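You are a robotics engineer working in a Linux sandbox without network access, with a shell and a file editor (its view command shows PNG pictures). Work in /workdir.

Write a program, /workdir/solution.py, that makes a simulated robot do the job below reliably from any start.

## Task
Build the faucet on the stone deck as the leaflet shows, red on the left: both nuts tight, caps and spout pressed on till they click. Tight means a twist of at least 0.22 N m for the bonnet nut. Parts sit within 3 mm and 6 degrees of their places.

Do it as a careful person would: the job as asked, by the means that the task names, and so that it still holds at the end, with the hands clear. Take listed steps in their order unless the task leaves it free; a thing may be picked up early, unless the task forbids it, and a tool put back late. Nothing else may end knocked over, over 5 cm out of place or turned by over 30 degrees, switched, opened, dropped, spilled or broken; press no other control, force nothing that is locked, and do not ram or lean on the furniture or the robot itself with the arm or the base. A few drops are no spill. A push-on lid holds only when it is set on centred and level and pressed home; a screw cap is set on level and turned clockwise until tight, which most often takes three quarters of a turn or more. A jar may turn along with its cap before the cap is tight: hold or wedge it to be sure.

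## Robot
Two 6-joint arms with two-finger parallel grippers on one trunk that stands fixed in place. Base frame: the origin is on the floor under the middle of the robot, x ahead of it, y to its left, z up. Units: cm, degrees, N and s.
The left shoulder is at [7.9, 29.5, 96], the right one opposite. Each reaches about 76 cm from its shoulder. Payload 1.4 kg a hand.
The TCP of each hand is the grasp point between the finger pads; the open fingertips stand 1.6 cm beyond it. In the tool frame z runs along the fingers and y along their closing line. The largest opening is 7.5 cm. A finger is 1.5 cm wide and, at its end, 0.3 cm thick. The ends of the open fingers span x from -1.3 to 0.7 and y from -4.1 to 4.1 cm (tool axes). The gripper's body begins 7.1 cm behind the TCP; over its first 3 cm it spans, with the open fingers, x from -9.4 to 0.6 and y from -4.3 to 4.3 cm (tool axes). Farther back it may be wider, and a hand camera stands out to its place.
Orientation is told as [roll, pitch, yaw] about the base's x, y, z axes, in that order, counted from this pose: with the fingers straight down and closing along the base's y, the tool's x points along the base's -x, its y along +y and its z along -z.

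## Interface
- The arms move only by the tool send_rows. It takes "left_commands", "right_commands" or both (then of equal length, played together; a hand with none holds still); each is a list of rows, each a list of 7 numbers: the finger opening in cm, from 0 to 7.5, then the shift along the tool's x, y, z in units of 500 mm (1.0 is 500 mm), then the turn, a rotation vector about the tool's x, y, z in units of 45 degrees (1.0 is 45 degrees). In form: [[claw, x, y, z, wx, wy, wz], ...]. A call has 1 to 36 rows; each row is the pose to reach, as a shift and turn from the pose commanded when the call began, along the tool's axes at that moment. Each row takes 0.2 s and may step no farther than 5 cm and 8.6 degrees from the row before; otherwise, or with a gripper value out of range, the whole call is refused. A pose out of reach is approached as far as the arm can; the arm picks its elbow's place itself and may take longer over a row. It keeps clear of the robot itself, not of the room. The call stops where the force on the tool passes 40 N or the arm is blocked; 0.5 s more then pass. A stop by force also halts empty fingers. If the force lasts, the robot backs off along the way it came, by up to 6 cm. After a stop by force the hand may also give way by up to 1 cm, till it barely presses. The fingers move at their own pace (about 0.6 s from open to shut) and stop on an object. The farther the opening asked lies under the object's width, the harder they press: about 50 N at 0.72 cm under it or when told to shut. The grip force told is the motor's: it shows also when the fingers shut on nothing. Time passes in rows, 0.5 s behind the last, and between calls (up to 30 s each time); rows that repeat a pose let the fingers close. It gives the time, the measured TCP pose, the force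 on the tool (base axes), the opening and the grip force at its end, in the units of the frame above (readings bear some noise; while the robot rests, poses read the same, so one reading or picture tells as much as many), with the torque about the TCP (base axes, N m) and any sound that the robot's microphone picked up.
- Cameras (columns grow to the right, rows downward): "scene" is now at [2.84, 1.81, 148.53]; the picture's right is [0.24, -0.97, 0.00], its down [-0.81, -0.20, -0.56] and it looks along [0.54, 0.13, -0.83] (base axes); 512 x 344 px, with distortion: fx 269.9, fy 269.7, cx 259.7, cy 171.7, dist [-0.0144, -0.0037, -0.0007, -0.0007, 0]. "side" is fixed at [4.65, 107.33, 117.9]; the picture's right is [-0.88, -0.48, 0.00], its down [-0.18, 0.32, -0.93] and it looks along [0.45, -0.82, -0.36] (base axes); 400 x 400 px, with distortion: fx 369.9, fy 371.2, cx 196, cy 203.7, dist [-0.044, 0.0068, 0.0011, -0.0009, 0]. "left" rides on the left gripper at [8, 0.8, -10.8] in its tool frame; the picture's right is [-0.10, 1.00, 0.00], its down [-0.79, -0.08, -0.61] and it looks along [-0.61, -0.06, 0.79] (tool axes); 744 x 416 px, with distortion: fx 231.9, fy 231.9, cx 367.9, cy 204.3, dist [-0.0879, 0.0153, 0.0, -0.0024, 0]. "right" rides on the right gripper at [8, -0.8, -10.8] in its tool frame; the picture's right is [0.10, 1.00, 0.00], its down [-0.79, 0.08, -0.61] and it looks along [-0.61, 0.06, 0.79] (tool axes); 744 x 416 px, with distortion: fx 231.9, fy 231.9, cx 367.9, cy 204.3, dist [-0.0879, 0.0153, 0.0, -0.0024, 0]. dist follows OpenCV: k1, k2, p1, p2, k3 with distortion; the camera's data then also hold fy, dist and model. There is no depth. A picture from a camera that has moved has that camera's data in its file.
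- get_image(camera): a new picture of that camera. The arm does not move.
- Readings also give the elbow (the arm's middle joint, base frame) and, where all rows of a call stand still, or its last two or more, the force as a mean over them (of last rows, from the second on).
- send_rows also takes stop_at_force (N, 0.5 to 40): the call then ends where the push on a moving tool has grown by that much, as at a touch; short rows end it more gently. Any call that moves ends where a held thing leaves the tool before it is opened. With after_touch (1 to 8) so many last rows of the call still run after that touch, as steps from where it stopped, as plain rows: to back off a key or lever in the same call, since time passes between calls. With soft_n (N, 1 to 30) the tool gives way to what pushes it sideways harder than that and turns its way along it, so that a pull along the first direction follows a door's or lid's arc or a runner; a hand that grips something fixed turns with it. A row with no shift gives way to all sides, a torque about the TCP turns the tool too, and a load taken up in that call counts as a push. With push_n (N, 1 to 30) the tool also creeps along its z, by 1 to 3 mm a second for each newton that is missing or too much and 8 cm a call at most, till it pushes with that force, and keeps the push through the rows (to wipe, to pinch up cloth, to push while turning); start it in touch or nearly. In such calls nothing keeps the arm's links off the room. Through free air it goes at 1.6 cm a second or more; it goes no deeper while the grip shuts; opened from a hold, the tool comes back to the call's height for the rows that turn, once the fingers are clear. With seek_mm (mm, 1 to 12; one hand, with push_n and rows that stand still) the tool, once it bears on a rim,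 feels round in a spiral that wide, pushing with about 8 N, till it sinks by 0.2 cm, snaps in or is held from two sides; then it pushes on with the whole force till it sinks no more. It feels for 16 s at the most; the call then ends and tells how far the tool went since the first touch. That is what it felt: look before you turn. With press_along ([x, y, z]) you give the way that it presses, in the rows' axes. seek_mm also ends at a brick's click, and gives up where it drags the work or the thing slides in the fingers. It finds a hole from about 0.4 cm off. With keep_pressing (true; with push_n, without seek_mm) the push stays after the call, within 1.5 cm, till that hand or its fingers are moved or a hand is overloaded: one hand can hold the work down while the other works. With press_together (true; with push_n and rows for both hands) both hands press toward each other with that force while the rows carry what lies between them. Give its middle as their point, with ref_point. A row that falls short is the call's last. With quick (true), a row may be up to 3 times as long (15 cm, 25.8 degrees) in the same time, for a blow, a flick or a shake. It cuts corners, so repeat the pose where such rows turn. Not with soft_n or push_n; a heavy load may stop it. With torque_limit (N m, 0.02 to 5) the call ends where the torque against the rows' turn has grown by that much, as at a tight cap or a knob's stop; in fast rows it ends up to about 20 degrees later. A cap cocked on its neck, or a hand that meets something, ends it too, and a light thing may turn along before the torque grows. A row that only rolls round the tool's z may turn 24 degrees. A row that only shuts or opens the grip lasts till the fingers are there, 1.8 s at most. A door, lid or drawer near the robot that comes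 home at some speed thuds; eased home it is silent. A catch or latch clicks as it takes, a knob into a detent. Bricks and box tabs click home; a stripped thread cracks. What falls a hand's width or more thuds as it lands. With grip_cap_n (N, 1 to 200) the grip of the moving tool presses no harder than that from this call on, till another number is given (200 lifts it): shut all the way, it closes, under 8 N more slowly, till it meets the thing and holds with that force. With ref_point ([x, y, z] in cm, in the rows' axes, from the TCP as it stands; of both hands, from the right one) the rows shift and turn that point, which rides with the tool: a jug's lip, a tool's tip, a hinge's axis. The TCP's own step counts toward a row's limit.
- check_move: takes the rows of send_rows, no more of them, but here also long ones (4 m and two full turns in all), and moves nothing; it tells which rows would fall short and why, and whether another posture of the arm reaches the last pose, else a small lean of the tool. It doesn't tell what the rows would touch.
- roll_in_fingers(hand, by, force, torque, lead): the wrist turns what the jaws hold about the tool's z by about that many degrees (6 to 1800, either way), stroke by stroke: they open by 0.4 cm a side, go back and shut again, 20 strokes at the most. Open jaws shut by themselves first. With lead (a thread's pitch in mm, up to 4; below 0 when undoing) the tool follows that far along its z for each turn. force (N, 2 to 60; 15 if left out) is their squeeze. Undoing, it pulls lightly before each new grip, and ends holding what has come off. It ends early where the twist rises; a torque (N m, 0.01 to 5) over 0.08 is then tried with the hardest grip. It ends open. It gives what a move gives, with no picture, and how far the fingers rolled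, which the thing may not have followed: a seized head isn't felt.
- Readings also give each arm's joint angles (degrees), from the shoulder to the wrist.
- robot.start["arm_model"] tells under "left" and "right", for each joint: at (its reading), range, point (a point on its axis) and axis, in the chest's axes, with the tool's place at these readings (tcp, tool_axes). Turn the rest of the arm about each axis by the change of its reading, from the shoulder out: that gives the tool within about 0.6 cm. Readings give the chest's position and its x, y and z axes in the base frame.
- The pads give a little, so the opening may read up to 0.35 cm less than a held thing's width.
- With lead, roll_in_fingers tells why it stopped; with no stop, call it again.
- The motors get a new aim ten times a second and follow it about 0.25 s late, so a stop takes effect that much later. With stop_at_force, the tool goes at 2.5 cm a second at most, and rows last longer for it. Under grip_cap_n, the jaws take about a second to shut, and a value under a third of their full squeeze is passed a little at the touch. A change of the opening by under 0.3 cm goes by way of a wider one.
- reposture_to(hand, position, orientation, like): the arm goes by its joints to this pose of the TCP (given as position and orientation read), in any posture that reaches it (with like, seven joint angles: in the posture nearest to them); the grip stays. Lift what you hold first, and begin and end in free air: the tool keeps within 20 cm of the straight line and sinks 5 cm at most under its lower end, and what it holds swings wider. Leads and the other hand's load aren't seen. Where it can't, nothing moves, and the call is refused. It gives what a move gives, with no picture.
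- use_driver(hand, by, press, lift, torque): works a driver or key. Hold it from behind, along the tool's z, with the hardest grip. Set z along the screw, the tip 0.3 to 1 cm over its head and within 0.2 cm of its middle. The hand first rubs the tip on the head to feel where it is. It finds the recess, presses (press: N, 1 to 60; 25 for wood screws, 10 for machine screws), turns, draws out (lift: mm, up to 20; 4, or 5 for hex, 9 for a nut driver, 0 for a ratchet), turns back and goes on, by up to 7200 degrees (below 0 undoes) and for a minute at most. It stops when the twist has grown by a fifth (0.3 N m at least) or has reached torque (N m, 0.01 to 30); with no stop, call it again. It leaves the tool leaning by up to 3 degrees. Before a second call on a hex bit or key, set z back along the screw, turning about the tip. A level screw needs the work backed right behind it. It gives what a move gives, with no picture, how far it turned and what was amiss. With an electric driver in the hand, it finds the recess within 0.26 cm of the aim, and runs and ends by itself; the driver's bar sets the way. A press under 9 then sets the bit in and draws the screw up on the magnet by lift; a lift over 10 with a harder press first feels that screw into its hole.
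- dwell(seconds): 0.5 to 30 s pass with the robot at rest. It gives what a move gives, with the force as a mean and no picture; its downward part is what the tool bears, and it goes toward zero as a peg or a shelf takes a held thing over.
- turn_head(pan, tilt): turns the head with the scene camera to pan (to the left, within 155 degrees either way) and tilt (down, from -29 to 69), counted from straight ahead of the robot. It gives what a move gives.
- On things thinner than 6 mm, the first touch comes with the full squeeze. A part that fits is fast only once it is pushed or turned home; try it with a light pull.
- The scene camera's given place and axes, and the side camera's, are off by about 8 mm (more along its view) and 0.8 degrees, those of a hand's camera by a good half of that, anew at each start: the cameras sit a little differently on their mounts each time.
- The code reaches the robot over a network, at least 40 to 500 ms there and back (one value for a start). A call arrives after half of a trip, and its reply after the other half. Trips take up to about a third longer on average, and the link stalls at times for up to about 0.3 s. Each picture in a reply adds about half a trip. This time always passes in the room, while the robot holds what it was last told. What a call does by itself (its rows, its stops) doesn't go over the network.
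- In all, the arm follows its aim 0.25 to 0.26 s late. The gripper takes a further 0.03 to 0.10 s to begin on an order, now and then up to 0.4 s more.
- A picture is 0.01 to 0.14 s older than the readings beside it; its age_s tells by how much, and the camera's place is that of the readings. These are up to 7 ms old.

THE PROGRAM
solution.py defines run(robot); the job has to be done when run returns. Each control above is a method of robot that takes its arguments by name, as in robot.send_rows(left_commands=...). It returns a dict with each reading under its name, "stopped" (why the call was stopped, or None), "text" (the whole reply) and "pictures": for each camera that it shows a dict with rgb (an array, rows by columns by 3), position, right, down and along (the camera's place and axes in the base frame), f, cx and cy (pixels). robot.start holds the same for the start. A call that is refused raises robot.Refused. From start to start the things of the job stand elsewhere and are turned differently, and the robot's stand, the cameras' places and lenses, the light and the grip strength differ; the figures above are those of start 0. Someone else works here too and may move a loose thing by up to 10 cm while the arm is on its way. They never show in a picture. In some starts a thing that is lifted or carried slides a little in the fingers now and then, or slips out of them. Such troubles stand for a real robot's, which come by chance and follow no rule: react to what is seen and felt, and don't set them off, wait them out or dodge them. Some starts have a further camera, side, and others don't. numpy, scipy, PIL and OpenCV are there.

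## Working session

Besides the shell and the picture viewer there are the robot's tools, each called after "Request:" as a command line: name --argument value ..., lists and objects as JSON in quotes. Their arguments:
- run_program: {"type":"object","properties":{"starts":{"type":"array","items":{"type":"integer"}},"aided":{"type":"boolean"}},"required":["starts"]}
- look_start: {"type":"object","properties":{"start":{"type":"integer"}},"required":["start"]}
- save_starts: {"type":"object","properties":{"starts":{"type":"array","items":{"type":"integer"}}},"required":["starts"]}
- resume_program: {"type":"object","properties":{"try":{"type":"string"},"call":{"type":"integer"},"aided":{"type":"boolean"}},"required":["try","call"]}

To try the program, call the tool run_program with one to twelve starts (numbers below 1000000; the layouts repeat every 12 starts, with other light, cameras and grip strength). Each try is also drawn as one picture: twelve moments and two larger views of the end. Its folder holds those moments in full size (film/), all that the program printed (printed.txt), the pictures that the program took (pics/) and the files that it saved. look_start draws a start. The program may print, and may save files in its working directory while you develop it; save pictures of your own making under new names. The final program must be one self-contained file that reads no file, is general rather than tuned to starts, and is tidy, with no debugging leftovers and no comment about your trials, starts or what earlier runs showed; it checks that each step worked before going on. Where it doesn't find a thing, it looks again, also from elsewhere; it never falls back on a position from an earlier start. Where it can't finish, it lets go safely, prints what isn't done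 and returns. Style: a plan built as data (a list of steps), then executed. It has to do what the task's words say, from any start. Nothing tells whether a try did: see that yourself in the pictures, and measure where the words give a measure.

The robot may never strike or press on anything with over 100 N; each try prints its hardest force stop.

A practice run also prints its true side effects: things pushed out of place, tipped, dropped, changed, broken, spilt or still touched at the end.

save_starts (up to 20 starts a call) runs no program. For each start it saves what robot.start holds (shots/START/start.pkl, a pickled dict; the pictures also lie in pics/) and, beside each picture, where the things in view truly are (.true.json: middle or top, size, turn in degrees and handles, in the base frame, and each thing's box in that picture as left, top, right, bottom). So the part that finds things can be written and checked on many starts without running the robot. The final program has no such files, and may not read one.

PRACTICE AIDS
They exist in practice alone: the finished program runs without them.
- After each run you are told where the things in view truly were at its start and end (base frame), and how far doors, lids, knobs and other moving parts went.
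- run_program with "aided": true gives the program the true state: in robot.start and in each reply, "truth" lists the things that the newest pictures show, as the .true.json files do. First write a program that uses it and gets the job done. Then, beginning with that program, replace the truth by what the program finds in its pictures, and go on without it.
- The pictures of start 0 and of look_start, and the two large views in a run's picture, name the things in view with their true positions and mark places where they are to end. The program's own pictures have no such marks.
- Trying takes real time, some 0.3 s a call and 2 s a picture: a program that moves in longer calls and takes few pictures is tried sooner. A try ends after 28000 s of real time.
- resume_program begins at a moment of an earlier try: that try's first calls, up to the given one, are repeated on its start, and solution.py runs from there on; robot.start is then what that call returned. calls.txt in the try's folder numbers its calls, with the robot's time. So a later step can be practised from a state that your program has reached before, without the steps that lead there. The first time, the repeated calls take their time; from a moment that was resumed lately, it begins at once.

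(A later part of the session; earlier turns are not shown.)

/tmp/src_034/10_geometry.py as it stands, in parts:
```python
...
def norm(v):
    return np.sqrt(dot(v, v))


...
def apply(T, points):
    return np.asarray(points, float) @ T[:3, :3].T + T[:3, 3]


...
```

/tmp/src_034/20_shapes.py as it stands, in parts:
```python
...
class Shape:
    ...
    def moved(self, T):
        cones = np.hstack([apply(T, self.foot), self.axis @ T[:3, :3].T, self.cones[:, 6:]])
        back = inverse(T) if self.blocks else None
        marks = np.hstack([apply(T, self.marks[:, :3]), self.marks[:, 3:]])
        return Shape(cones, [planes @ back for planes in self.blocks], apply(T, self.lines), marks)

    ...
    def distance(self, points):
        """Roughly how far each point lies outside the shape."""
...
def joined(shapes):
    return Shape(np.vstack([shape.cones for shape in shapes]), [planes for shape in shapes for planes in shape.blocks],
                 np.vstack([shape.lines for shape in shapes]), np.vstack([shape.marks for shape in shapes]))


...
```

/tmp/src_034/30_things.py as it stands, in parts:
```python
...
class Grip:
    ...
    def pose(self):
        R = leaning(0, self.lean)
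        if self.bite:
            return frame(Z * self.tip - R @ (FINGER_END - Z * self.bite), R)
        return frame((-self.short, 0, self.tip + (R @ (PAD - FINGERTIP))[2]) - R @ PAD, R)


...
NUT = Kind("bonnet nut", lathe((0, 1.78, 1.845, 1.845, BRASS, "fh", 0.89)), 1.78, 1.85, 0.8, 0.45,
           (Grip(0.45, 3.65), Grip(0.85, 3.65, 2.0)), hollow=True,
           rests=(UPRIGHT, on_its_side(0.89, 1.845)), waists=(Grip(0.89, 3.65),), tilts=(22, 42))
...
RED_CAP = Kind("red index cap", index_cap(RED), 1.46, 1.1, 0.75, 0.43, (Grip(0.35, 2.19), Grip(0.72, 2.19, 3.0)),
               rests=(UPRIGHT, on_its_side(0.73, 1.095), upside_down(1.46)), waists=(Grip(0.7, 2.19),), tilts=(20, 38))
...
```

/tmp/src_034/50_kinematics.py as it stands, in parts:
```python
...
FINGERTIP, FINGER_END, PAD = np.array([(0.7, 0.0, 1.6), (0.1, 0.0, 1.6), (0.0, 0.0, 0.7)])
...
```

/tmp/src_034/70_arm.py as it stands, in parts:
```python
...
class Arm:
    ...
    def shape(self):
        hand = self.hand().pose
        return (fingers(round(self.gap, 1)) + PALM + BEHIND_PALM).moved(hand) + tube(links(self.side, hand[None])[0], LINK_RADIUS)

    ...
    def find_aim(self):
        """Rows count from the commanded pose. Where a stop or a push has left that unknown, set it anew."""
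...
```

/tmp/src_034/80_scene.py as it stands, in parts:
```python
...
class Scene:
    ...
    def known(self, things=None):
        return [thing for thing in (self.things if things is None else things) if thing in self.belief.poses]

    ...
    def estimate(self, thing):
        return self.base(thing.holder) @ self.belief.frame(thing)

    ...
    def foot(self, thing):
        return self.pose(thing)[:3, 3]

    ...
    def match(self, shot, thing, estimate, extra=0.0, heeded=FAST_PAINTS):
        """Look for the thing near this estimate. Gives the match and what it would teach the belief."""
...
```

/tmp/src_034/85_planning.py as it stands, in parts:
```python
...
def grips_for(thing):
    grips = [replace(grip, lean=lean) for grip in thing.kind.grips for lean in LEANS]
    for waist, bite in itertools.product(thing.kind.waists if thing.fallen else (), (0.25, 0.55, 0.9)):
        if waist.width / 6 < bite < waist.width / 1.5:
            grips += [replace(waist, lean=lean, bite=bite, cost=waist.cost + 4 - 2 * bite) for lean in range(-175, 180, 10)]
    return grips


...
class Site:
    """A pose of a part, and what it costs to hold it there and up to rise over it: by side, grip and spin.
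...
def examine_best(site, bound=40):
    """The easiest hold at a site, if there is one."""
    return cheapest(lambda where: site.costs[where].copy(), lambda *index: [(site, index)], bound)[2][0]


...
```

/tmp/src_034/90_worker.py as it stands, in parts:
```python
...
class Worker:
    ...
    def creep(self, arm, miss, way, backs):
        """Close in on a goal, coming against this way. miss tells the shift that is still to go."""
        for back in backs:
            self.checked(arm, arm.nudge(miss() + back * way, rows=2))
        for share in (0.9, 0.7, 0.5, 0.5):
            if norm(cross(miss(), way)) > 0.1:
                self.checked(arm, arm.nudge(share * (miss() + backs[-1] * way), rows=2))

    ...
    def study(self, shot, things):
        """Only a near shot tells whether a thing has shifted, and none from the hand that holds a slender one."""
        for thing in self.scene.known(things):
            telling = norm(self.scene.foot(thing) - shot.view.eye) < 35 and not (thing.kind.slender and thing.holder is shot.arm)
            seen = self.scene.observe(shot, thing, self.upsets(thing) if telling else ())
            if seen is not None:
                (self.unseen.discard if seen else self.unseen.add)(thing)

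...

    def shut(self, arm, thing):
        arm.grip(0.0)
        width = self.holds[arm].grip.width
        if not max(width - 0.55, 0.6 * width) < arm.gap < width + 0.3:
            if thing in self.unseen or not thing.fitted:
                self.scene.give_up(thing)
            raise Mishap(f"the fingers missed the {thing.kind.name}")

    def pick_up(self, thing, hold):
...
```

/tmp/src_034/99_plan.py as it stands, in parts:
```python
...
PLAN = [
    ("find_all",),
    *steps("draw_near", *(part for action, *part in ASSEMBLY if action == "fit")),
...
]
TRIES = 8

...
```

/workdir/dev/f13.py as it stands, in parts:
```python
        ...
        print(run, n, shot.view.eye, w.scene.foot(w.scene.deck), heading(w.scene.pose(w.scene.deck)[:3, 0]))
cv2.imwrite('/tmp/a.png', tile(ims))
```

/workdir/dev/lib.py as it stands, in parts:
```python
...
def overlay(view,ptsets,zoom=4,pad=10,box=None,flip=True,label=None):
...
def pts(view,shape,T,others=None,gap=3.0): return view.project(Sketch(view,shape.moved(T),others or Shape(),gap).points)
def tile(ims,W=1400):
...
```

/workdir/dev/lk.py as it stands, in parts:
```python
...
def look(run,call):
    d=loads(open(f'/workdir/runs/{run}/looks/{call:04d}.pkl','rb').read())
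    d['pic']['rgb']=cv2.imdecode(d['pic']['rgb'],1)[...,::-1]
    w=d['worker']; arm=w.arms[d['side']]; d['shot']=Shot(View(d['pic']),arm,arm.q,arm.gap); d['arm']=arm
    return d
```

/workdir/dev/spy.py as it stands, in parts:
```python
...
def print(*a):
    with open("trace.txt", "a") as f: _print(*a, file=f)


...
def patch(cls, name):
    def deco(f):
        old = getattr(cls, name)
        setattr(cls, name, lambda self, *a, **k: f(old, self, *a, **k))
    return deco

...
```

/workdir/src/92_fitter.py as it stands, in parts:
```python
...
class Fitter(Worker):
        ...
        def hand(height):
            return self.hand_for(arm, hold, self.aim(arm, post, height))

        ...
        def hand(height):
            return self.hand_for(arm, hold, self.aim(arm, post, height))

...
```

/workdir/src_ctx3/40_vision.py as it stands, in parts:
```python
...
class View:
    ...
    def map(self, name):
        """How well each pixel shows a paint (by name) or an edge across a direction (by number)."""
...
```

Request:
run_program --starts '[3,15,27,39,1,6,10,9,11,23]' --aided true

```text
start 3: the program ran to its end; ended at 146 s after 52 calls; force stops 0; side effects: none; picture: runs/035_start3/film.png
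truly, at the start (base frame, cm): faucet deck middle [55.0, 26.0, 80.2], turned -90.0 degrees; red cartridge middle [66.1, 25.4, 77.9], turned 153.0 degrees; tall handle base middle [40.5, 29.5, 76.3], turned 157.0 degrees; cross handle middle [38.4, 59.4, 75.5], turned 149.0 degrees; blue cartridge middle [59.8, -23.0, 77.9], turned 97.0 degrees; tall handle base middle [37.3, 11.4, 76.3], turned 6.0 degrees; cross handle middle [40.8, -26.4, 75.1], turned 37.0 degrees; spout gasket middle [60.0, 63.5, 75.5], turned -90.0 degrees; low spout base middle [43.6, 72.9, 75.1], turned -53.0 degrees; lift rod middle [45.5, -12.5, 79.1], turned -90.0 degrees; bonnet nut middle [49.1, 55.9, 75.3], turned -131.0 degrees; red index cap middle [35.4, 68.4, 75.1], turned 150.0 degrees; bonnet nut middle [56.9, -4.1, 75.3], turned 95.0 degrees; blue index cap middle [46.7, -8.0, 75.1], turned 152.0 degrees; gooseneck spout middle [57.3, -12.0, 81.4], turned -90.0 degrees; white rod cap middle [35.1, -11.5, 75.5], turned -132.0 degrees
truly, at the end (base frame, cm): faucet deck middle [55.0, 26.0, 80.2], turned -90.0 degrees; red cartridge middle [66.1, 25.4, 77.9], turned 153.0 degrees; tall handle base middle [40.5, 29.5, 76.3], turned 157.0 degrees; cross handle middle [38.5, 58.8, 75.5], turned 150.0 degrees; blue cartridge middle [59.8, -23.0, 77.9], turned 97.0 degrees; tall handle base middle [37.3, 11.4, 76.3], turned 6.0 degrees; cross handle middle [40.8, -26.4, 75.1], turned 37.0 degrees; spout gasket middle [60.0, 63.0, 75.5], turned -90.0 degrees; low spout base middle [43.6, 72.9, 75.1], turned -53.0 degrees; lift rod middle [45.5, -12.5, 79.1], turned -90.0 degrees; bonnet nut middle [49.2, 55.3, 75.3], turned -130.0 degrees; red index cap middle [35.3, 67.9, 75.1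], turned 158.0 degrees; bonnet nut middle [56.9, -4.1, 75.3], turned 95.0 degrees; blue index cap middle [46.7, -8.0, 75.1], turned 152.0 degrees; gooseneck spout middle [57.3, -12.0, 81.4], turned -90.0 degrees; white rod cap middle [35.1, -11.5, 75.5], turned -132.0 degrees
END [] calls 52 t 146.1 cpu 48

start 15: the program ran to its end; ended at 111 s after 45 calls; force stops 0; side effects: none; picture: runs/035_start15/film.png
truly, at the start (base frame, cm): faucet deck middle [55.0, 26.0, 80.2], turned -90.0 degrees; red cartridge middle [66.1, 25.4, 77.9], turned 153.0 degrees; tall handle base middle [40.5, 29.5, 76.3], turned 157.0 degrees; cross handle middle [38.4, 59.4, 75.5], turned 149.0 degrees; blue cartridge middle [59.8, -23.1, 77.9], turned 97.0 degrees; tall handle base middle [37.3, 11.4, 76.3], turned 6.0 degrees; cross handle middle [40.8, -26.4, 75.1], turned 37.0 degrees; spout gasket middle [60.0, 63.5, 75.5], turned -90.0 degrees; low spout base middle [43.7, 72.9, 75.1], turned -53.0 degrees; lift rod middle [45.5, -12.5, 79.1], turned -90.0 degrees; bonnet nut middle [49.1, 55.9, 75.3], turned -131.0 degrees; red index cap middle [35.4, 68.4, 75.1], turned 150.0 degrees; bonnet nut middle [56.9, -4.1, 75.3], turned 95.0 degrees; blue index cap middle [46.7, -8.0, 75.1], turned 152.0 degrees; gooseneck spout middle [57.3, -12.0, 81.4], turned -90.0 degrees; white rod cap middle [35.1, -11.5, 75.5], turned -132.0 degrees
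truly, at the end (base frame, cm): faucet deck middle [55.0, 26.0, 80.2], turned -90.0 degrees; red cartridge middle [66.1, 25.4, 77.9], turned 153.0 degrees; tall handle base middle [40.5, 29.5, 76.3], turned 157.0 degrees; cross handle middle [38.8, 59.6, 75.5], turned 148.0 degrees; blue cartridge middle [59.8, -23.1, 77.9], turned 97.0 degrees; tall handle base middle [37.3, 11.4, 76.3], turned 6.0 degrees; cross handle middle [40.8, -26.4, 75.1], turned 37.0 degrees; spout gasket middle [60.3, 63.2, 75.5], turned -92.0 degrees; low spout base middle [43.6, 73.0, 75.1], turned -54.0 degrees; lift rod middle [45.5, -12.5, 79.1], turned -90.0 degrees; bonnet nut middle [49.3, 55.9, 75.3], turned -132.0 degrees; red index cap middle [35.9, 68.5, 75.5], turned 157.0 degrees; bonnet nut middle [56.9, -4.1, 75.3], turned 95.0 degrees; blue index cap middle [46.7, -8.0, 75.1], turned 152.0 degrees; gooseneck spout middle [57.3, -12.0, 81.4], turned -90.0 degrees; white rod cap middle [35.1, -11.5, 75.5], turned -132.0 degrees
END [] calls 45 t 111.0 cpu 48

start 27: the program ran to its end; ended at 126 s after 53 calls; force stops 0; side effects: none; picture: runs/035_start27/film.png
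truly, at the start (base frame, cm): faucet deck middle [55.0, 26.0, 80.2], turned -90.0 degrees; red cartridge middle [66.1, 25.4, 77.9], turned 153.0 degrees; tall handle base middle [40.5, 29.5, 76.3], turned 157.0 degrees; cross handle middle [38.4, 59.4, 75.5], turned 149.0 degrees; blue cartridge middle [59.8, -23.0, 77.9], turned 97.0 degrees; tall handle base middle [37.3, 11.4, 76.3], turned 6.0 degrees; cross handle middle [40.8, -26.4, 75.1], turned 37.0 degrees; spout gasket middle [60.0, 63.5, 75.5], turned -90.0 degrees; low spout base middle [43.6, 72.9, 75.1], turned -53.0 degrees; lift rod middle [45.5, -12.5, 79.1], turned -90.0 degrees; bonnet nut middle [49.1, 55.9, 75.3], turned -131.0 degrees; red index cap middle [35.4, 68.4, 75.1], turned 150.0 degrees; bonnet nut middle [56.9, -4.1, 75.3], turned 95.0 degrees; blue index cap middle [46.7, -8.0, 75.1], turned 152.0 degrees; gooseneck spout middle [57.3, -12.0, 81.4], turned -90.0 degrees; white rod cap middle [35.1, -11.5, 75.5], turned -132.0 degrees
truly, at the end (base frame, cm): faucet deck middle [55.0, 26.0, 80.2], turned -90.0 degrees; red cartridge middle [66.1, 25.4, 77.9], turned 153.0 degrees; tall handle base middle [40.5, 29.5, 76.3], turned 157.0 degrees; cross handle middle [42.1, 54.8, 75.5], turned 145.0 degrees; blue cartridge middle [59.8, -23.0, 77.9], turned 97.0 degrees; tall handle base middle [37.3, 11.4, 76.3], turned 6.0 degrees; cross handle middle [40.8, -26.4, 75.1], turned 37.0 degrees; spout gasket middle [59.8, 61.6, 75.5], turned -94.0 degrees; low spout base middle [43.6, 72.9, 75.1], turned -53.0 degrees; lift rod middle [45.5, -12.5, 79.1], turned -90.0 degrees; bonnet nut middle [48.4, 54.7, 75.3], turned -134.0 degrees; red index cap middle [35.5, 68.2, 75.1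], turned 155.0 degrees; bonnet nut middle [56.9, -4.1, 75.3], turned 95.0 degrees; blue index cap middle [46.7, -8.0, 75.1], turned 152.0 degrees; gooseneck spout middle [57.3, -12.0, 81.4], turned -90.0 degrees; white rod cap middle [35.1, -11.5, 75.5], turned -132.0 degrees
END [] calls 53 t 125.9 cpu 48

start 39: the program ran to its end; ended at 135 s after 63 calls; force stops 0; side effects: none; picture: runs/035_start39/film.png
truly, at the start (base frame, cm): faucet deck middle [55.0, 26.0, 80.2], turned -90.0 degrees; red cartridge middle [66.1, 25.4, 77.9], turned 153.0 degrees; tall handle base middle [40.5, 29.5, 76.3], turned 157.0 degrees; cross handle middle [38.4, 59.4, 75.5], turned 149.0 degrees; blue cartridge middle [59.8, -23.0, 77.9], turned 97.0 degrees; tall handle base middle [37.3, 11.4, 76.3], turned 6.0 degrees; cross handle middle [40.8, -26.4, 75.1], turned 37.0 degrees; spout gasket middle [60.0, 63.5, 75.5], turned -90.0 degrees; low spout base middle [43.6, 72.9, 75.1], turned -53.0 degrees; lift rod middle [45.5, -12.5, 79.1], turned -90.0 degrees; bonnet nut middle [49.1, 55.9, 75.3], turned -131.0 degrees; red index cap middle [35.4, 68.4, 75.1], turned 150.0 degrees; bonnet nut middle [56.9, -4.1, 75.3], turned 95.0 degrees; blue index cap middle [46.7, -8.0, 75.1], turned 152.0 degrees; gooseneck spout middle [57.3, -12.0, 81.4], turned -90.0 degrees; white rod cap middle [35.1, -11.5, 75.5], turned -132.0 degrees
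truly, at the end (base frame, cm): faucet deck middle [55.0, 26.0, 80.2], turned -90.0 degrees; red cartridge middle [66.1, 25.4, 77.9], turned 153.0 degrees; tall handle base middle [40.5, 29.5, 76.3], turned 157.0 degrees; cross handle middle [38.4, 59.4, 75.5], turned 149.0 degrees; blue cartridge middle [59.8, -23.0, 77.9], turned 97.0 degrees; tall handle base middle [37.3, 11.4, 76.3], turned 6.0 degrees; cross handle middle [40.8, -26.4, 75.1], turned 37.0 degrees; spout gasket middle [60.0, 63.5, 75.5], turned -90.0 degrees; low spout base middle [43.6, 72.9, 75.1], turned -53.0 degrees; bonnet nut middle [49.1, 55.9, 75.3], turned -131.0 degrees; red index cap middle [35.4, 68.4, 75.1], turned 150.0 degrees; bonnet nut middle [56.9, -4.1, 75.3], turned 95.0 degrees; blue index cap middle [46.7, -8.0, 75.1], turned 152.0 degrees; gooseneck spout middle [57.3, -12.0, 81.4], turned -90.0 degrees; white rod cap middle [36.8, -11.9, 75.3], turned -90.0 degrees; blue valve tray middle [50.0, 58.0, 74.9], turned -90.0 degrees
END [] calls 63 t 135.3 cpu 45

start 1: the program ran to its end; ended at 128 s after 61 calls; force stops 0; side effects: none; picture: runs/035_start1/film.png
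truly, at the start (base frame, cm): faucet deck middle [61.8, 14.6, 80.2], turned -91.0 degrees; red cartridge middle [49.0, 19.3, 77.9], turned -17.0 degrees; tall handle base middle [45.8, 32.9, 76.3], turned -19.0 degrees; cross handle middle [49.2, 44.5, 75.5], turned -125.0 degrees; blue cartridge middle [47.7, 3.7, 77.9], turned -67.0 degrees; tall handle base middle [76.0, -6.3, 76.3], turned 151.0 degrees; cross handle middle [41.4, 19.1, 75.1], turned -104.0 degrees; spout gasket middle [63.6, 56.0, 75.5], turned -91.0 degrees; low spout base middle [41.6, 59.6, 75.4], turned 157.0 degrees; lift rod middle [50.5, -22.5, 79.1], turned -90.0 degrees; bonnet nut middle [56.9, 44.6, 75.3], turned -91.0 degrees; red index cap middle [54.3, 60.1, 75.1], turned 142.0 degrees; bonnet nut middle [52.6, -12.7, 75.3], turned -31.0 degrees; blue index cap middle [44.6, -21.9, 75.1], turned 35.0 degrees; gooseneck spout middle [62.3, -22.0, 81.4], turned -90.0 degrees; white rod cap middle [43.5, -37.3, 75.1], turned -94.0 degrees
truly, at the end (base frame, cm): faucet deck middle [61.8, 14.6, 80.2], turned -91.0 degrees; red cartridge middle [49.0, 19.3, 77.9], turned -17.0 degrees; tall handle base middle [45.8, 32.9, 76.3], turned -19.0 degrees; cross handle middle [49.1, 44.6, 75.5], turned -125.0 degrees; blue cartridge middle [47.7, 3.7, 77.9], turned -67.0 degrees; tall handle base middle [76.0, -6.3, 76.3], turned 151.0 degrees; cross handle middle [41.4, 19.1, 75.1], turned -104.0 degrees; spout gasket middle [63.5, 56.1, 75.5], turned -91.0 degrees; low spout base middle [41.5, 59.6, 75.4], turned 162.0 degrees; lift rod middle [50.5, -22.5, 79.1], turned -90.0 degrees; bonnet nut middle [56.8, 44.7, 75.3], turned -91.0 degrees; red index cap middle [54.2, 60.1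, 75.1], turned 142.0 degrees; bonnet nut middle [52.6, -12.7, 75.3], turned -31.0 degrees; blue index cap middle [44.6, -21.9, 75.1], turned 35.0 degrees; gooseneck spout middle [62.3, -22.0, 81.4], turned -90.0 degrees; white rod cap middle [43.5, -37.3, 75.1], turned -94.0 degrees
END [] calls 61 t 127.9 cpu 49

start 6: the program ran to its end; ended at 178 s after 61 calls; force stops 0; side effects: none; picture: runs/035_start6/film.png
truly, at the start (base frame, cm): faucet deck middle [53.8, 8.1, 80.2], turned -92.0 degrees; red cartridge middle [32.0, 48.6, 78.3], turned 73.0 degrees; tall handle base middle [33.1, 17.4, 76.3], turned 135.0 degrees; cross handle middle [58.2, 30.8, 75.6], turned -152.0 degrees; blue cartridge middle [58.0, -24.6, 78.3], turned 41.0 degrees; tall handle base middle [34.3, -19.7, 76.7], turned -10.0 degrees; cross handle middle [33.4, 6.3, 75.1], turned -66.0 degrees; spout gasket middle [55.0, 43.5, 75.5], turned -90.0 degrees; low spout base middle [40.3, 45.6, 75.4], turned 10.0 degrees; lift rod middle [40.9, -32.4, 79.1], turned -91.0 degrees; bonnet nut middle [45.0, 37.0, 75.3], turned 37.0 degrees; red index cap middle [39.1, 55.3, 74.8], turned -152.0 degrees; bonnet nut middle [51.2, -22.3, 75.3], turned -138.0 degrees; blue index cap middle [44.8, -26.2, 75.1], turned 102.0 degrees; gooseneck spout middle [52.8, -32.1, 81.4], turned -91.0 degrees; white rod cap middle [47.8, -41.6, 75.1], turned -178.0 degrees
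truly, at the end (base frame, cm): faucet deck middle [53.8, 8.1, 80.2], turned -92.0 degrees; red cartridge middle [32.0, 48.6, 78.3], turned 73.0 degrees; tall handle base middle [33.1, 17.4, 76.3], turned 135.0 degrees; cross handle middle [58.2, 30.7, 75.6], turned -152.0 degrees; blue cartridge middle [58.0, -24.6, 78.3], turned 41.0 degrees; tall handle base middle [34.3, -19.7, 76.7], turned -10.0 degrees; cross handle middle [33.4, 6.3, 75.1], turned -66.0 degrees; spout gasket middle [55.0, 43.5, 75.5], turned -90.0 degrees; low spout base middle [40.3, 45.6, 75.4], turned 10.0 degrees; lift rod middle [40.9, -32.4, 79.1], turned -91.0 degrees; bonnet nut middle [45.0, 37.0, 75.3], turned 37.0 degrees; red index cap middle [39.1, 55.3, 74.8], turned -152.0 degrees; bonnet nut middle [51.2, -22.3, 75.3], turned -138.0 degrees; blue index cap middle [44.8, -26.2, 75.1], turned 102.0 degrees; gooseneck spout middle [52.8, -32.1, 81.4], turned -91.0 degrees; white rod cap middle [47.8, -41.6, 75.1], turned -178.0 degrees
END [] calls 61 t 178.4 cpu 91

start 10: the program ran to its end; ended at 134 s after 62 calls; force stops 0; side effects: none; picture: runs/035_start10/film.png
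truly, at the start (base frame, cm): faucet deck middle [52.5, 17.6, 80.2], turned -85.0 degrees; red cartridge middle [50.1, 63.2, 77.9], turned 125.0 degrees; tall handle base middle [36.9, 28.0, 76.3], turned 0.0 degrees; cross handle middle [63.6, 45.7, 75.3], turned 30.0 degrees; blue cartridge middle [29.3, -33.2, 77.9], turned -51.0 degrees; tall handle base middle [35.8, 18.8, 76.3], turned 9.0 degrees; cross handle middle [33.1, 5.7, 75.1], turned -53.0 degrees; spout gasket middle [55.0, 53.5, 75.5], turned -90.0 degrees; low spout base middle [39.1, 53.9, 75.4], turned 12.0 degrees; lift rod middle [40.5, -22.5, 79.1], turned -90.0 degrees; bonnet nut middle [45.6, 39.4, 75.3], turned -75.0 degrees; red index cap middle [32.3, 63.7, 74.8], turned -54.0 degrees; bonnet nut middle [47.4, -13.1, 75.3], turned -7.0 degrees; blue index cap middle [42.0, -18.9, 75.1], turned 76.0 degrees; gooseneck spout middle [52.3, -22.0, 81.4], turned -90.0 degrees; white rod cap middle [44.1, -32.5, 75.1], turned 162.0 degrees
truly, at the end (base frame, cm): faucet deck middle [52.5, 17.6, 80.2], turned -85.0 degrees; red cartridge middle [50.1, 63.2, 77.9], turned 125.0 degrees; tall handle base middle [36.9, 28.0, 76.3], turned 0.0 degrees; cross handle middle [64.0, 45.6, 75.2], turned 29.0 degrees; blue cartridge middle [29.3, -33.2, 77.9], turned -51.0 degrees; tall handle base middle [35.8, 18.8, 76.3], turned 9.0 degrees; cross handle middle [33.1, 5.7, 75.1], turned -53.0 degrees; spout gasket middle [55.0, 53.5, 75.5], turned -90.0 degrees; low spout base middle [39.1, 53.9, 75.4], turned 12.0 degrees; lift rod middle [40.5, -22.5, 79.1], turned -90.0 degrees; bonnet nut middle [45.6, 39.4, 75.3], turned -75.0 degrees; red index cap middle [32.3, 63.7, 74.8], turned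 -54.0 degrees; bonnet nut middle [47.4, -13.1, 75.3], turned -7.0 degrees; blue index cap middle [42.0, -18.9, 75.1], turned 76.0 degrees; gooseneck spout middle [52.3, -22.0, 81.4], turned -90.0 degrees; white rod cap middle [44.1, -32.5, 75.1], turned 162.0 degrees
END [] calls 62 t 134.3 cpu 46

start 9: the program ran to its end; ended at 145 s after 60 calls; force stops 0; side effects: none; picture: runs/035_start9/film.png
truly, at the start (base frame, cm): faucet deck middle [66.1, 6.7, 80.2], turned -85.0 degrees; red cartridge middle [51.5, 15.7, 77.9], turned -14.0 degrees; tall handle base middle [48.7, 7.5, 76.3], turned -118.0 degrees; cross handle middle [47.7, 24.5, 75.1], turned -105.0 degrees; blue cartridge middle [45.3, -29.1, 77.9], turned 76.0 degrees; tall handle base middle [53.4, -44.1, 76.3], turned -72.0 degrees; cross handle middle [45.9, -12.7, 75.2], turned 45.0 degrees; spout gasket middle [69.0, 46.4, 75.5], turned -93.0 degrees; low spout base middle [55.0, 32.9, 75.4], turned -1.0 degrees; lift rod middle [58.0, -32.5, 79.1], turned -89.0 degrees; bonnet nut middle [62.6, 31.6, 75.3], turned 179.0 degrees; red index cap middle [53.5, 44.4, 75.1], turned 43.0 degrees; bonnet nut middle [61.2, -22.7, 75.3], turned 168.0 degrees; blue index cap middle [50.9, -28.9, 75.1], turned -89.0 degrees; gooseneck spout middle [69.8, -31.8, 81.4], turned -89.0 degrees; white rod cap middle [45.6, -44.5, 75.1], turned 151.0 degrees
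truly, at the end (base frame, cm): faucet deck middle [66.1, 6.7, 80.2], turned -85.0 degrees; red cartridge middle [51.5, 15.7, 77.9], turned -14.0 degrees; tall handle base middle [48.7, 7.5, 76.3], turned -118.0 degrees; cross handle middle [47.7, 24.5, 75.1], turned -105.0 degrees; blue cartridge middle [45.3, -29.1, 77.9], turned 76.0 degrees; tall handle base middle [53.4, -44.1, 76.3], turned -72.0 degrees; cross handle middle [45.9, -12.7, 75.2], turned 45.0 degrees; spout gasket middle [68.5, 46.5, 75.5], turned -88.0 degrees; low spout base middle [55.9, 31.7, 75.4], turned 4.0 degrees; lift rod middle [58.0, -32.5, 79.1], turned -89.0 degrees; bonnet nut middle [63.4, 31.6, 75.3], turned -179.0 degrees; red index cap middle [53.4, 43.0, 75.1], turned 49.0 degrees; bonnet nut middle [61.2, -22.7, 75.3], turned 168.0 degrees; blue index cap middle [50.9, -28.9, 75.1], turned -89.0 degrees; gooseneck spout middle [69.8, -31.8, 81.4], turned -89.0 degrees; white rod cap middle [45.6, -44.5, 75.1], turned 151.0 degrees
END [] calls 60 t 144.8 cpu 47

start 11: the program ran to its end; ended at 288 s after 97 calls; force stops 0; side effects: none; picture: runs/035_start11/film.png
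truly, at the start (base frame, cm): faucet deck middle [56.9, 15.3, 80.2], turned -93.0 degrees; red cartridge middle [41.9, 19.5, 77.9], turned -143.0 degrees; tall handle base middle [50.1, 50.8, 76.7], turned 142.0 degrees; cross handle middle [39.9, 30.7, 75.1], turned -29.0 degrees; blue cartridge middle [50.3, -33.2, 77.9], turned -138.0 degrees; tall handle base middle [71.2, 13.6, 76.3], turned -104.0 degrees; cross handle middle [43.2, 11.9, 75.1], turned 92.0 degrees; spout gasket middle [65.0, 53.5, 75.5], turned -90.0 degrees; low spout base middle [77.1, 51.8, 75.1], turned -6.0 degrees; lift rod middle [50.5, -22.5, 79.1], turned -90.0 degrees; bonnet nut middle [61.8, 40.6, 75.3], turned 120.0 degrees; red index cap middle [42.6, 43.7, 75.1], turned -37.0 degrees; bonnet nut middle [59.0, -6.6, 75.3], turned 41.0 degrees; blue index cap middle [52.4, -15.6, 75.1], turned -112.0 degrees; gooseneck spout middle [62.3, -22.0, 81.4], turned -90.0 degrees; white rod cap middle [38.0, -21.7, 75.1], turned 36.0 degrees
truly, at the end (base frame, cm): faucet deck middle [56.9, 15.3, 80.2], turned -93.0 degrees; red cartridge middle [41.9, 19.5, 77.9], turned -143.0 degrees; tall handle base middle [50.1, 50.8, 76.7], turned 142.0 degrees; cross handle middle [39.9, 30.7, 75.1], turned -29.0 degrees; blue cartridge middle [50.3, -33.2, 77.9], turned -138.0 degrees; tall handle base middle [71.2, 13.6, 76.3], turned -104.0 degrees; cross handle middle [43.2, 11.9, 75.1], turned 92.0 degrees; spout gasket middle [65.0, 53.5, 75.5], turned -90.0 degrees; low spout base middle [77.1, 51.8, 75.1], turned -6.0 degrees; lift rod middle [50.5, -22.5, 79.1], turned -90.0 degrees; bonnet nut middle [61.8, 40.6, 75.3], turned 120.0 degrees; red index cap middle [42.6, 43.7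, 75.1], turned -37.0 degrees; bonnet nut middle [59.1, -6.9, 75.3], turned 34.0 degrees; blue index cap middle [52.4, -15.6, 75.1], turned -112.0 degrees; gooseneck spout middle [62.3, -22.0, 81.4], turned -90.0 degrees; white rod cap middle [38.0, -21.7, 75.1], turned 36.0 degrees
END [] calls 97 t 288.0 cpu 144

start 23: the program ran to its end; ended at 155 s after 60 calls; force stops 0; side effects: none; picture: runs/035_start23/film.png
truly, at the start (base frame, cm): faucet deck middle [56.9, 15.2, 80.2], turned -93.0 degrees; red cartridge middle [41.9, 19.5, 77.9], turned -143.0 degrees; tall handle base middle [50.1, 50.8, 76.7], turned 142.0 degrees; cross handle middle [40.0, 30.7, 75.1], turned -29.0 degrees; blue cartridge middle [50.3, -33.2, 77.9], turned -138.0 degrees; tall handle base middle [71.2, 13.6, 76.3], turned -104.0 degrees; cross handle middle [43.2, 11.9, 75.1], turned 92.0 degrees; spout gasket middle [65.0, 53.5, 75.5], turned -90.0 degrees; low spout base middle [77.1, 51.8, 75.1], turned -6.0 degrees; lift rod middle [50.5, -22.5, 79.1], turned -90.0 degrees; bonnet nut middle [61.8, 40.6, 75.3], turned 120.0 degrees; red index cap middle [42.6, 43.7, 75.1], turned -37.0 degrees; bonnet nut middle [59.0, -6.6, 75.3], turned 41.0 degrees; blue index cap middle [52.4, -15.6, 75.1], turned -112.0 degrees; gooseneck spout middle [62.3, -22.0, 81.4], turned -90.0 degrees; white rod cap middle [38.0, -21.7, 75.1], turned 36.0 degrees
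truly, at the end (base frame, cm): faucet deck middle [56.9, 15.2, 80.2], turned -93.0 degrees; red cartridge middle [41.9, 19.5, 77.9], turned -143.0 degrees; tall handle base middle [50.1, 50.8, 76.7], turned 142.0 degrees; cross handle middle [40.0, 30.7, 75.1], turned -29.0 degrees; blue cartridge middle [50.3, -33.2, 77.9], turned -138.0 degrees; tall handle base middle [71.2, 13.6, 76.3], turned -104.0 degrees; cross handle middle [43.2, 11.9, 75.1], turned 92.0 degrees; spout gasket middle [65.0, 53.5, 75.5], turned -90.0 degrees; low spout base middle [77.1, 51.8, 75.1], turned -6.0 degrees; lift rod middle [50.6, -22.5, 79.1], turned -90.0 degrees; bonnet nut middle [61.8, 40.6, 75.3], turned 120.0 degrees; red index cap middle [42.6, 43.7, 75.1], turned -37.0 degrees; bonnet nut middle [59.1, -6.6, 75.3], turned 41.0 degrees; blue index cap middle [52.5, -15.6, 75.1], turned -112.0 degrees; gooseneck spout middle [62.4, -22.0, 81.4], turned -90.0 degrees; white rod cap middle [37.9, -21.9, 75.1], turned 38.0 degrees
END [] calls 60 t 154.3 cpu 46
```

```bash
cd /workdir; cp /tmp/final_b.py solution.py; for s in 3 15 27 39 1 6 10 9 11 23; do echo "== $s"; awk '/rim_test/{c=1} c' runs/035_start$s/trace.txt | grep "approach\|shut\|LIFTED\|MISHAP\|stopped\|thud\|searched\|heard" | sed 's/np.float64//g' | cut -c1-150; done; cat dev/lk.py
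```

```text
== 3
  approach red index cap at [34.52 68.82 74.38] left lean 22 tip 0.1 off -51 spare 8.4
    shut gap 2.3 force 59.0
  LIFTED 28 0.45
  searched[36] red index cap: truth [([35.0, 68.1, 75.1], 0)] (array([34.36, 68.66, 74.35]), '', 'err [ 0.3   0.51 -0.13] tilt 0/0')
  approach red index cap at [34.36 68.66 74.35] left lean 30 tip 0.47 off 3 spare 14.1
    shut gap 2.76 force 59.3
  MISHAP the fingers missed the red index cap
== 15
  approach red index cap at [34.49 68.68 74.44] left lean 30 tip 0.72 off 2 spare 13.9
    shut gap 2.04 force 59.2
  LIFTED 28 0.0
  searched[36] red index cap: truth [([35.9, 68.5, 75.5], 29)] (array([36.14, 69.55, 75.35]), '', 'err [ 0.61  0.64 -0.27] tilt 29/88')
  approach red index cap at [36.14 69.55 75.35] left lean -45 tip 0.8999999999999999 bite 0.55 off -22 spare 18.6
  MISHAP the red index cap is not where it was
== 27
  approach red index cap at [34.38 68.68 74.44] left lean 30 tip 0.26999999999999996 off 0 spare 14.0
    shut gap 2.73 force 59.2
  MISHAP the fingers missed the red index cap
  searched[29] red index cap: truth [([35.7, 68.2, 75.1], 0)] (array([34.9 , 68.78, 74.34]), '', 'err [ 0.25  0.49 -0.1 ] tilt 0/0')
  approach red index cap at [34.9  68.78 74.34] left lean 22 tip 0.1 off -54 spare 8.0
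    shut gap 2.26 force 58.9
  LIFTED 44 0.25
== 39
  approach white rod cap at [ 33.68 -11.94  74.5 ] right lean 36 tip 0.3 off -34 spare 29.2
    shut gap 1.61 force 59.3
  LIFTED 28 0.45
  searched[36] white rod cap: truth [([37.0, -11.8, 75.3], 86)] (array([ 34.61, -12.19,  75.08]), '', 'err [ 0.16 -0.15 -0.04] tilt 86/84')
  approach white rod cap at [ 34.61 -12.19  75.08] right lean 105 tip 1.15 bite 0.9 off -29 spare 22.9
    shut gap 1.61 force 59.1
  LIFTED 53 0.25
== 1
  approach low base at [39.   60.69 74.36] left lean 45 tip 0.1 off 15 spare 22.6
    shut gap 5.14 force 52.2
  LIFTED 29 0.45
  searched[37] low base: truth [([41.4, 59.7, 75.4], 0)] (array([38.82, 60.62, 74.41]), '', 'err [ 0.14  0.06 -0.03] tilt 0/1')
  approach low base at [38.82 60.62 74.41] left lean 36 tip 0.1 off 14 spare 19.6
    shut gap 5.11 force 51.7
  LIFTED 52 0.25
== 6
  approach cross handle at [57.25 31.3  74.42] left lean 45 tip 0.1 off -63 spare 8.1
    shut gap 6.73 force 59.0
  LIFTED 44 0.45
  searched[52] cross handle: truth [([58.2, 30.7, 75.6], 3), ([33.4, 6.3, 75.1], 0)] (array([58.55, 32.96, 74.41]), '', 'err [1.3  1.66 0.06] tilt 3/1
  approach cross handle at [58.55 32.96 74.41] left lean 41 tip 0.2 off -7 spare 14.0
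  MISHAP the cross handle has moved
== 10
  approach cross handle at [64.47 43.92 74.06] left lean 49 tip 0.1 off 13 spare 6.4
    shut gap 6.72 force 50.2
  LIFTED 28 0.45
  searched[36] cross handle: truth [([63.7, 45.7, 75.2], 9), ([33.1, 5.7, 75.1], 0)] (array([64.88, 44.03, 73.89]), '', 'err [ 0.48  0.08 -0.21] tilt 
  approach cross handle at [64.88 44.03 73.89] left lean 49 tip 0.2 off 13 spare 6.3
    shut gap 6.72 force 50.1
  LIFTED 53 0.25
== 9
  approach bonnet nut at [62.69 28.87 74.35] left lean 41 tip 0.39999999999999997 off -2 spare 10.1
    shut gap 3.81 force 53.0
  LIFTED 28 0.45
  searched[36] bonnet nut: truth [([62.7, 31.6, 75.3], 0), ([61.2, -22.7, 75.3], 0)] (array([62.93, 29.02, 74.31]), '', 'err [ 0.05  0.07 -0.06] tilt 
  approach bonnet nut at [62.93 29.02 74.31] left lean 41 tip 0.6 off 8 spare 9.8
    shut gap 3.72 force 52.7
  LIFTED 51 0.25
== 11
  approach bonnet nut at [58.28 -5.26 74.4 ] right lean 41 tip 0.1 off 40 spare 5.5
    shut gap 3.7 force 60.0
  LIFTED 61 0.45
  searched[69] bonnet nut: truth [([61.8, 40.6, 75.3], 0), ([59.2, -6.4, 75.3], 0)] (array([58.54, -5.07, 74.24]), '', 'err [ 0.15  0.03 -0.07] tilt 0
  approach bonnet nut at [58.54 -5.07 74.24] right lean 49 tip 0.2 off 44 spare 6.6
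    shut gap 3.65 force 59.6
  LIFTED 87 0.25
== 23
  approach white rod cap at [ 38.11 -20.85  74.22] right lean 36 tip 0.3 off -15 spare 30.6
    shut gap 1.59 force 60.2
  LIFTED 28 0.45
  searched[36] white rod cap: truth [([37.9, -21.8, 75.1], 0)] (array([ 38.1 , -21.07,  74.04]), '', 'err [0.54 0.05 0.09] tilt 0/0')
  approach white rod cap at [ 38.1  -21.07  74.04] right lean 36 tip 0.5 off -11 spare 31.1
    shut gap 1.59 force 60.2
  LIFTED 51 0.25
from lib import *
import io
def loads(data):
    class U(pickle.Unpickler):
        def persistent_load(s,k): return None if k=='robot' else globals_[k]
        def find_class(s,m,n):
            return globals_[n] if n in globals_ and m.split('.')[0] not in('numpy','builtins','scipy','functools') else super().find_class(m,n)
    return U(io.BytesIO(data)).load()
import lib; globals_=vars(lib)
def look(run,call):
    d=loads(open(f'/workdir/runs/{run}/looks/{call:04d}.pkl','rb').read())
    d['pic']['rgb']=cv2.imdecode(d['pic']['rgb'],1)[...,::-1]
    w=d['worker']; arm=w.arms[d['side']]; d['shot']=Shot(View(d['pic']),arm,arm.q,arm.gap); d['arm']=arm
    return d
```

```bash
cd /workdir/dev; cat > f19.py <<'EOF'
from lk import *
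from multiprocessing import Pool
cases = [(3,28),(15,28),(27,44),(39,28),(1,29),(1,52),(6,44),(10,28),(9,28),(9,51),(11,61),(11,87)]
def job(c):
    s, n = c; d = look(f'035_start{s}', n); w = d['worker']; sc = w.scene; arm = d['arm']; sh = d['shot']
    tray = min(sc.known(sc.trays), key=lambda t: norm(sc.foot(t) - arm.hand().pose[:3, 3]))
    rest = sc.match(sh, tray, sc.estimate(tray))[0]; was = tray in w.unseen
    im = overlay(sh.view, [pts(sh.view, tray.shape, sc.pose(tray))], 0.62, box=(0, 0, 744, 416))
    w.study(sh, [tray]); lab = f'{s}/{n} gap {arm.gap:.2f} rest {rest.score:.2f} unseen {int(was)}->{int(tray in w.unseen)}'
    cv2.putText(im, lab, (3, 14), 0, 0.5, (0, 0, 0), 3); cv2.putText(im, lab, (3, 14), 0, 0.5, (0, 255, 255), 1)
    return lab, im
with Pool(2) as p: r = p.map(job, cases)
for lab, _ in r: print(lab)
cv2.imwrite('/tmp/a.png', tile([im for _, im in r]))
EOF
python3 f19.py; grep -n "FINGER_END =\|FINGERTIP\b.*=\|^PAD" ../src/*.py
```

```text
3/28 gap 2.28 rest 0.59 unseen 0->0
15/28 gap 2.04 rest 0.84 unseen 0->0
27/44 gap 2.26 rest 0.51 unseen 0->0
39/28 gap 1.61 rest 0.99 unseen 0->0
1/29 gap 5.14 rest 0.81 unseen 0->0
1/52 gap 5.11 rest 0.87 unseen 0->0
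6/44 gap 6.73 rest 0.79 unseen 0->0
10/28 gap 6.72 rest 0.88 unseen 0->0
9/28 gap 3.81 rest 0.46 unseen 0->0
9/51 gap 3.72 rest 0.53 unseen 0->0
11/61 gap 3.70 rest 0.93 unseen 0->0
11/87 gap 3.65 rest 0.78 unseen 0->0
../src/50_kinematics.py:16:FINGERTIP, FINGER_END, PAD = np.array([(0.7, 0.0, 1.6), (0.1, 0.0, 1.6), (0.0, 0.0, 0.7)])
```

View /tmp/a.png

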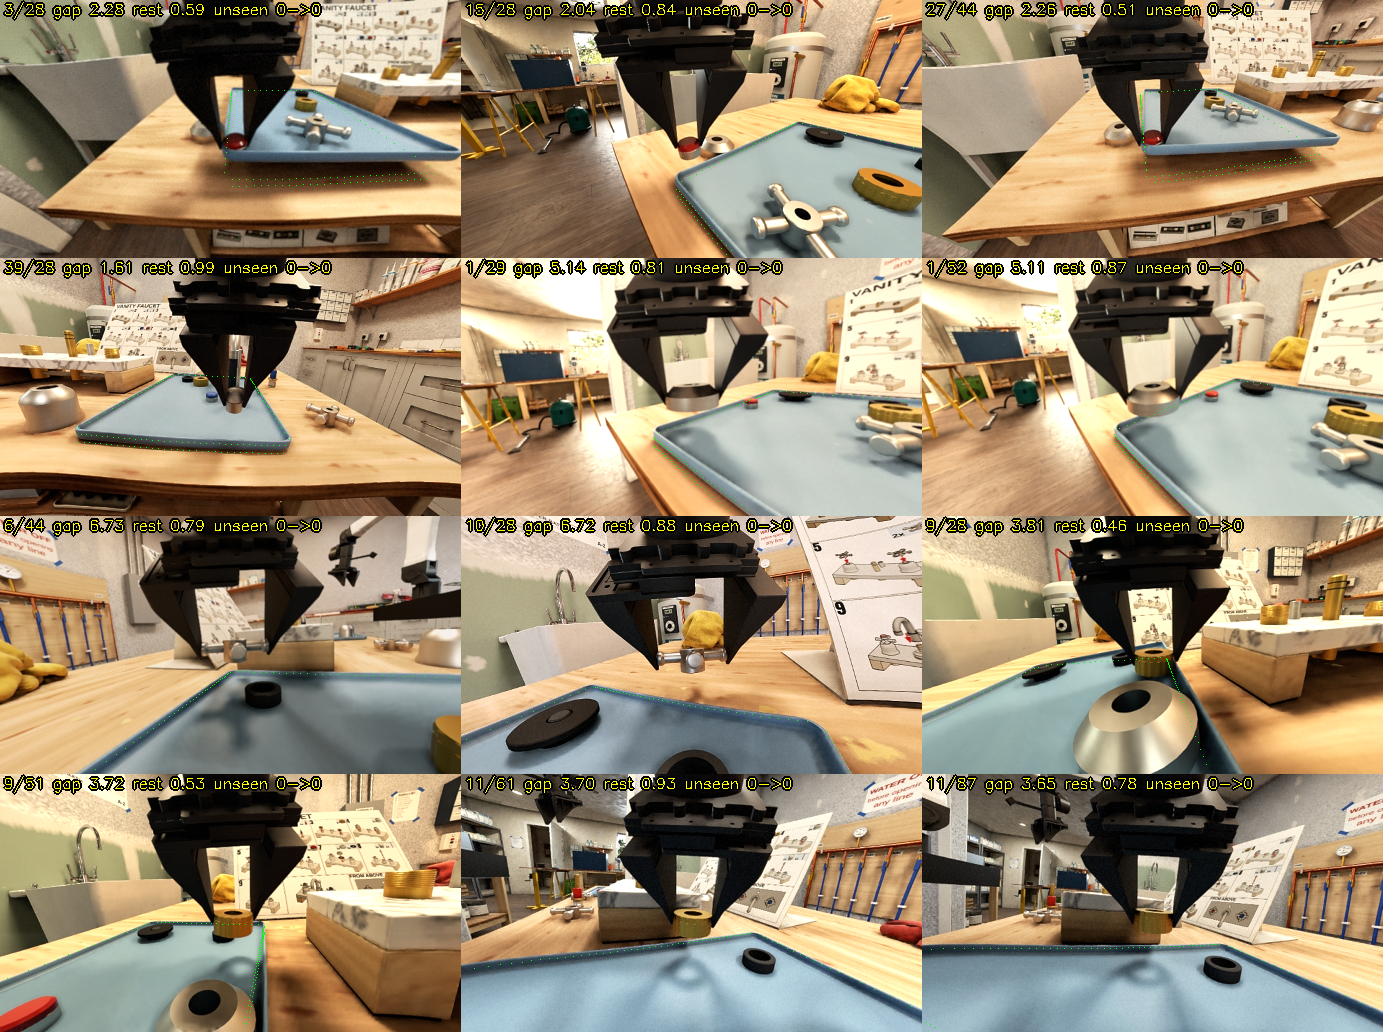

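```bash
cd /workdir; cat > /tmp/ed.py <<'EOF'
def sub(path, old, new):
    s = open(path).read()
    assert s.count(old) == 1, (path, s.count(old), old)
    open(path, "w").write(s.replace(old, new))

sub("src/90_worker.py", '''    def shut(self, arm, thing):
        arm.grip(0.0)
        width = self.holds[arm].grip.width
        if not''', '''    def caught_rim(self, arm):
        """Whether the shut fingers hold a tray's rim too: one of them is at the rim, and they stand wider than they should."""
        tips = apply(arm.hand().pose, FINGER_END + np.outer((-0.5, 0.5), Y * arm.gap))
        rims = [tray.shape.moved(self.scene.pose(tray)) for tray in self.scene.known(self.scene.trays)]
        return arm.gap > self.holds[arm].grip.width + 0.02 and any(rim.distance(tips).min() < 0.6 for rim in rims)

    def shut(self, arm, thing):
        """Shut the fingers on the thing: higher up, if they catch a tray's rim with it."""
        grip, hand = self.holds[arm].grip, arm.hand().pose
        width = grip.width
        arm.grip(0.0)
        for rise in (0.2, 0.4):
            if self.caught_rim(arm):
                arm.grip(grip.opening)
                arm.find_aim()
                self.creep(arm, lambda: (hand - arm.hand().pose)[:3, 3] + Z * rise, Z, (1.2, 0.6, 0.25, 0.0))
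                arm.grip(0.0)
        if not''')
sub("src/99_plan.py", "TRIES = 8", "TRIES = 12")
EOF
python3 /tmp/ed.py; cat > /tmp/extra36.py <<'EOF'

START = int(os.getcwd().split("start")[-1]) if "start" in os.getcwd() else 0
KIND, DEPTH = {3: (RED_CAP, 0.2), 27: (RED_CAP, 0.25), 9: (NUT, 0.45), 75: (RED_CAP, 0.1)}.get(START, (RED_CAP, 0.2))

@patch(Worker, "caught_rim")
def _(old, self, arm):
    r = old(self, arm); tips = apply(arm.hand().pose, FINGER_END + np.outer((-0.5, 0.5), Y * arm.gap))
    print("  CAUGHT?", r, arm.gap, tips[:, 2], [t.shape.moved(self.scene.pose(t)).distance(tips).min().round(2) for t in self.scene.known(self.scene.trays)]); return r

def rim_test(self):
    sc = self.scene; rims = joined([t.shape.moved(sc.pose(t)) for t in sc.known(sc.trays)])
    thing = min((t for t in sc.parts if t.kind is KIND), key=lambda t: abs(rims.distance(sc.foot(t)[None] + Z * 0.3)[0] - t.kind.radius))
    try:
        hold = examine_best(Site(sc, thing, grips_for(thing), sc.pose(thing), True))
        hold = replace(hold, grip=replace(hold.grip, tip=max(hold.grip.tip - DEPTH, 0.1)))
        self.pick_up(thing, hold); print("  LIFTED", self.robot.calls)
    except Mishap as e: print("  MISHAP", e)

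Fitter.rim_test = rim_test
Fitter.stand_clear = lambda self: None
PLAN = [("find_all",), ("rim_test",)]
EOF
dev/build.sh dev/spy.py /tmp/extra36.py
```

```text
2710 solution.py
```

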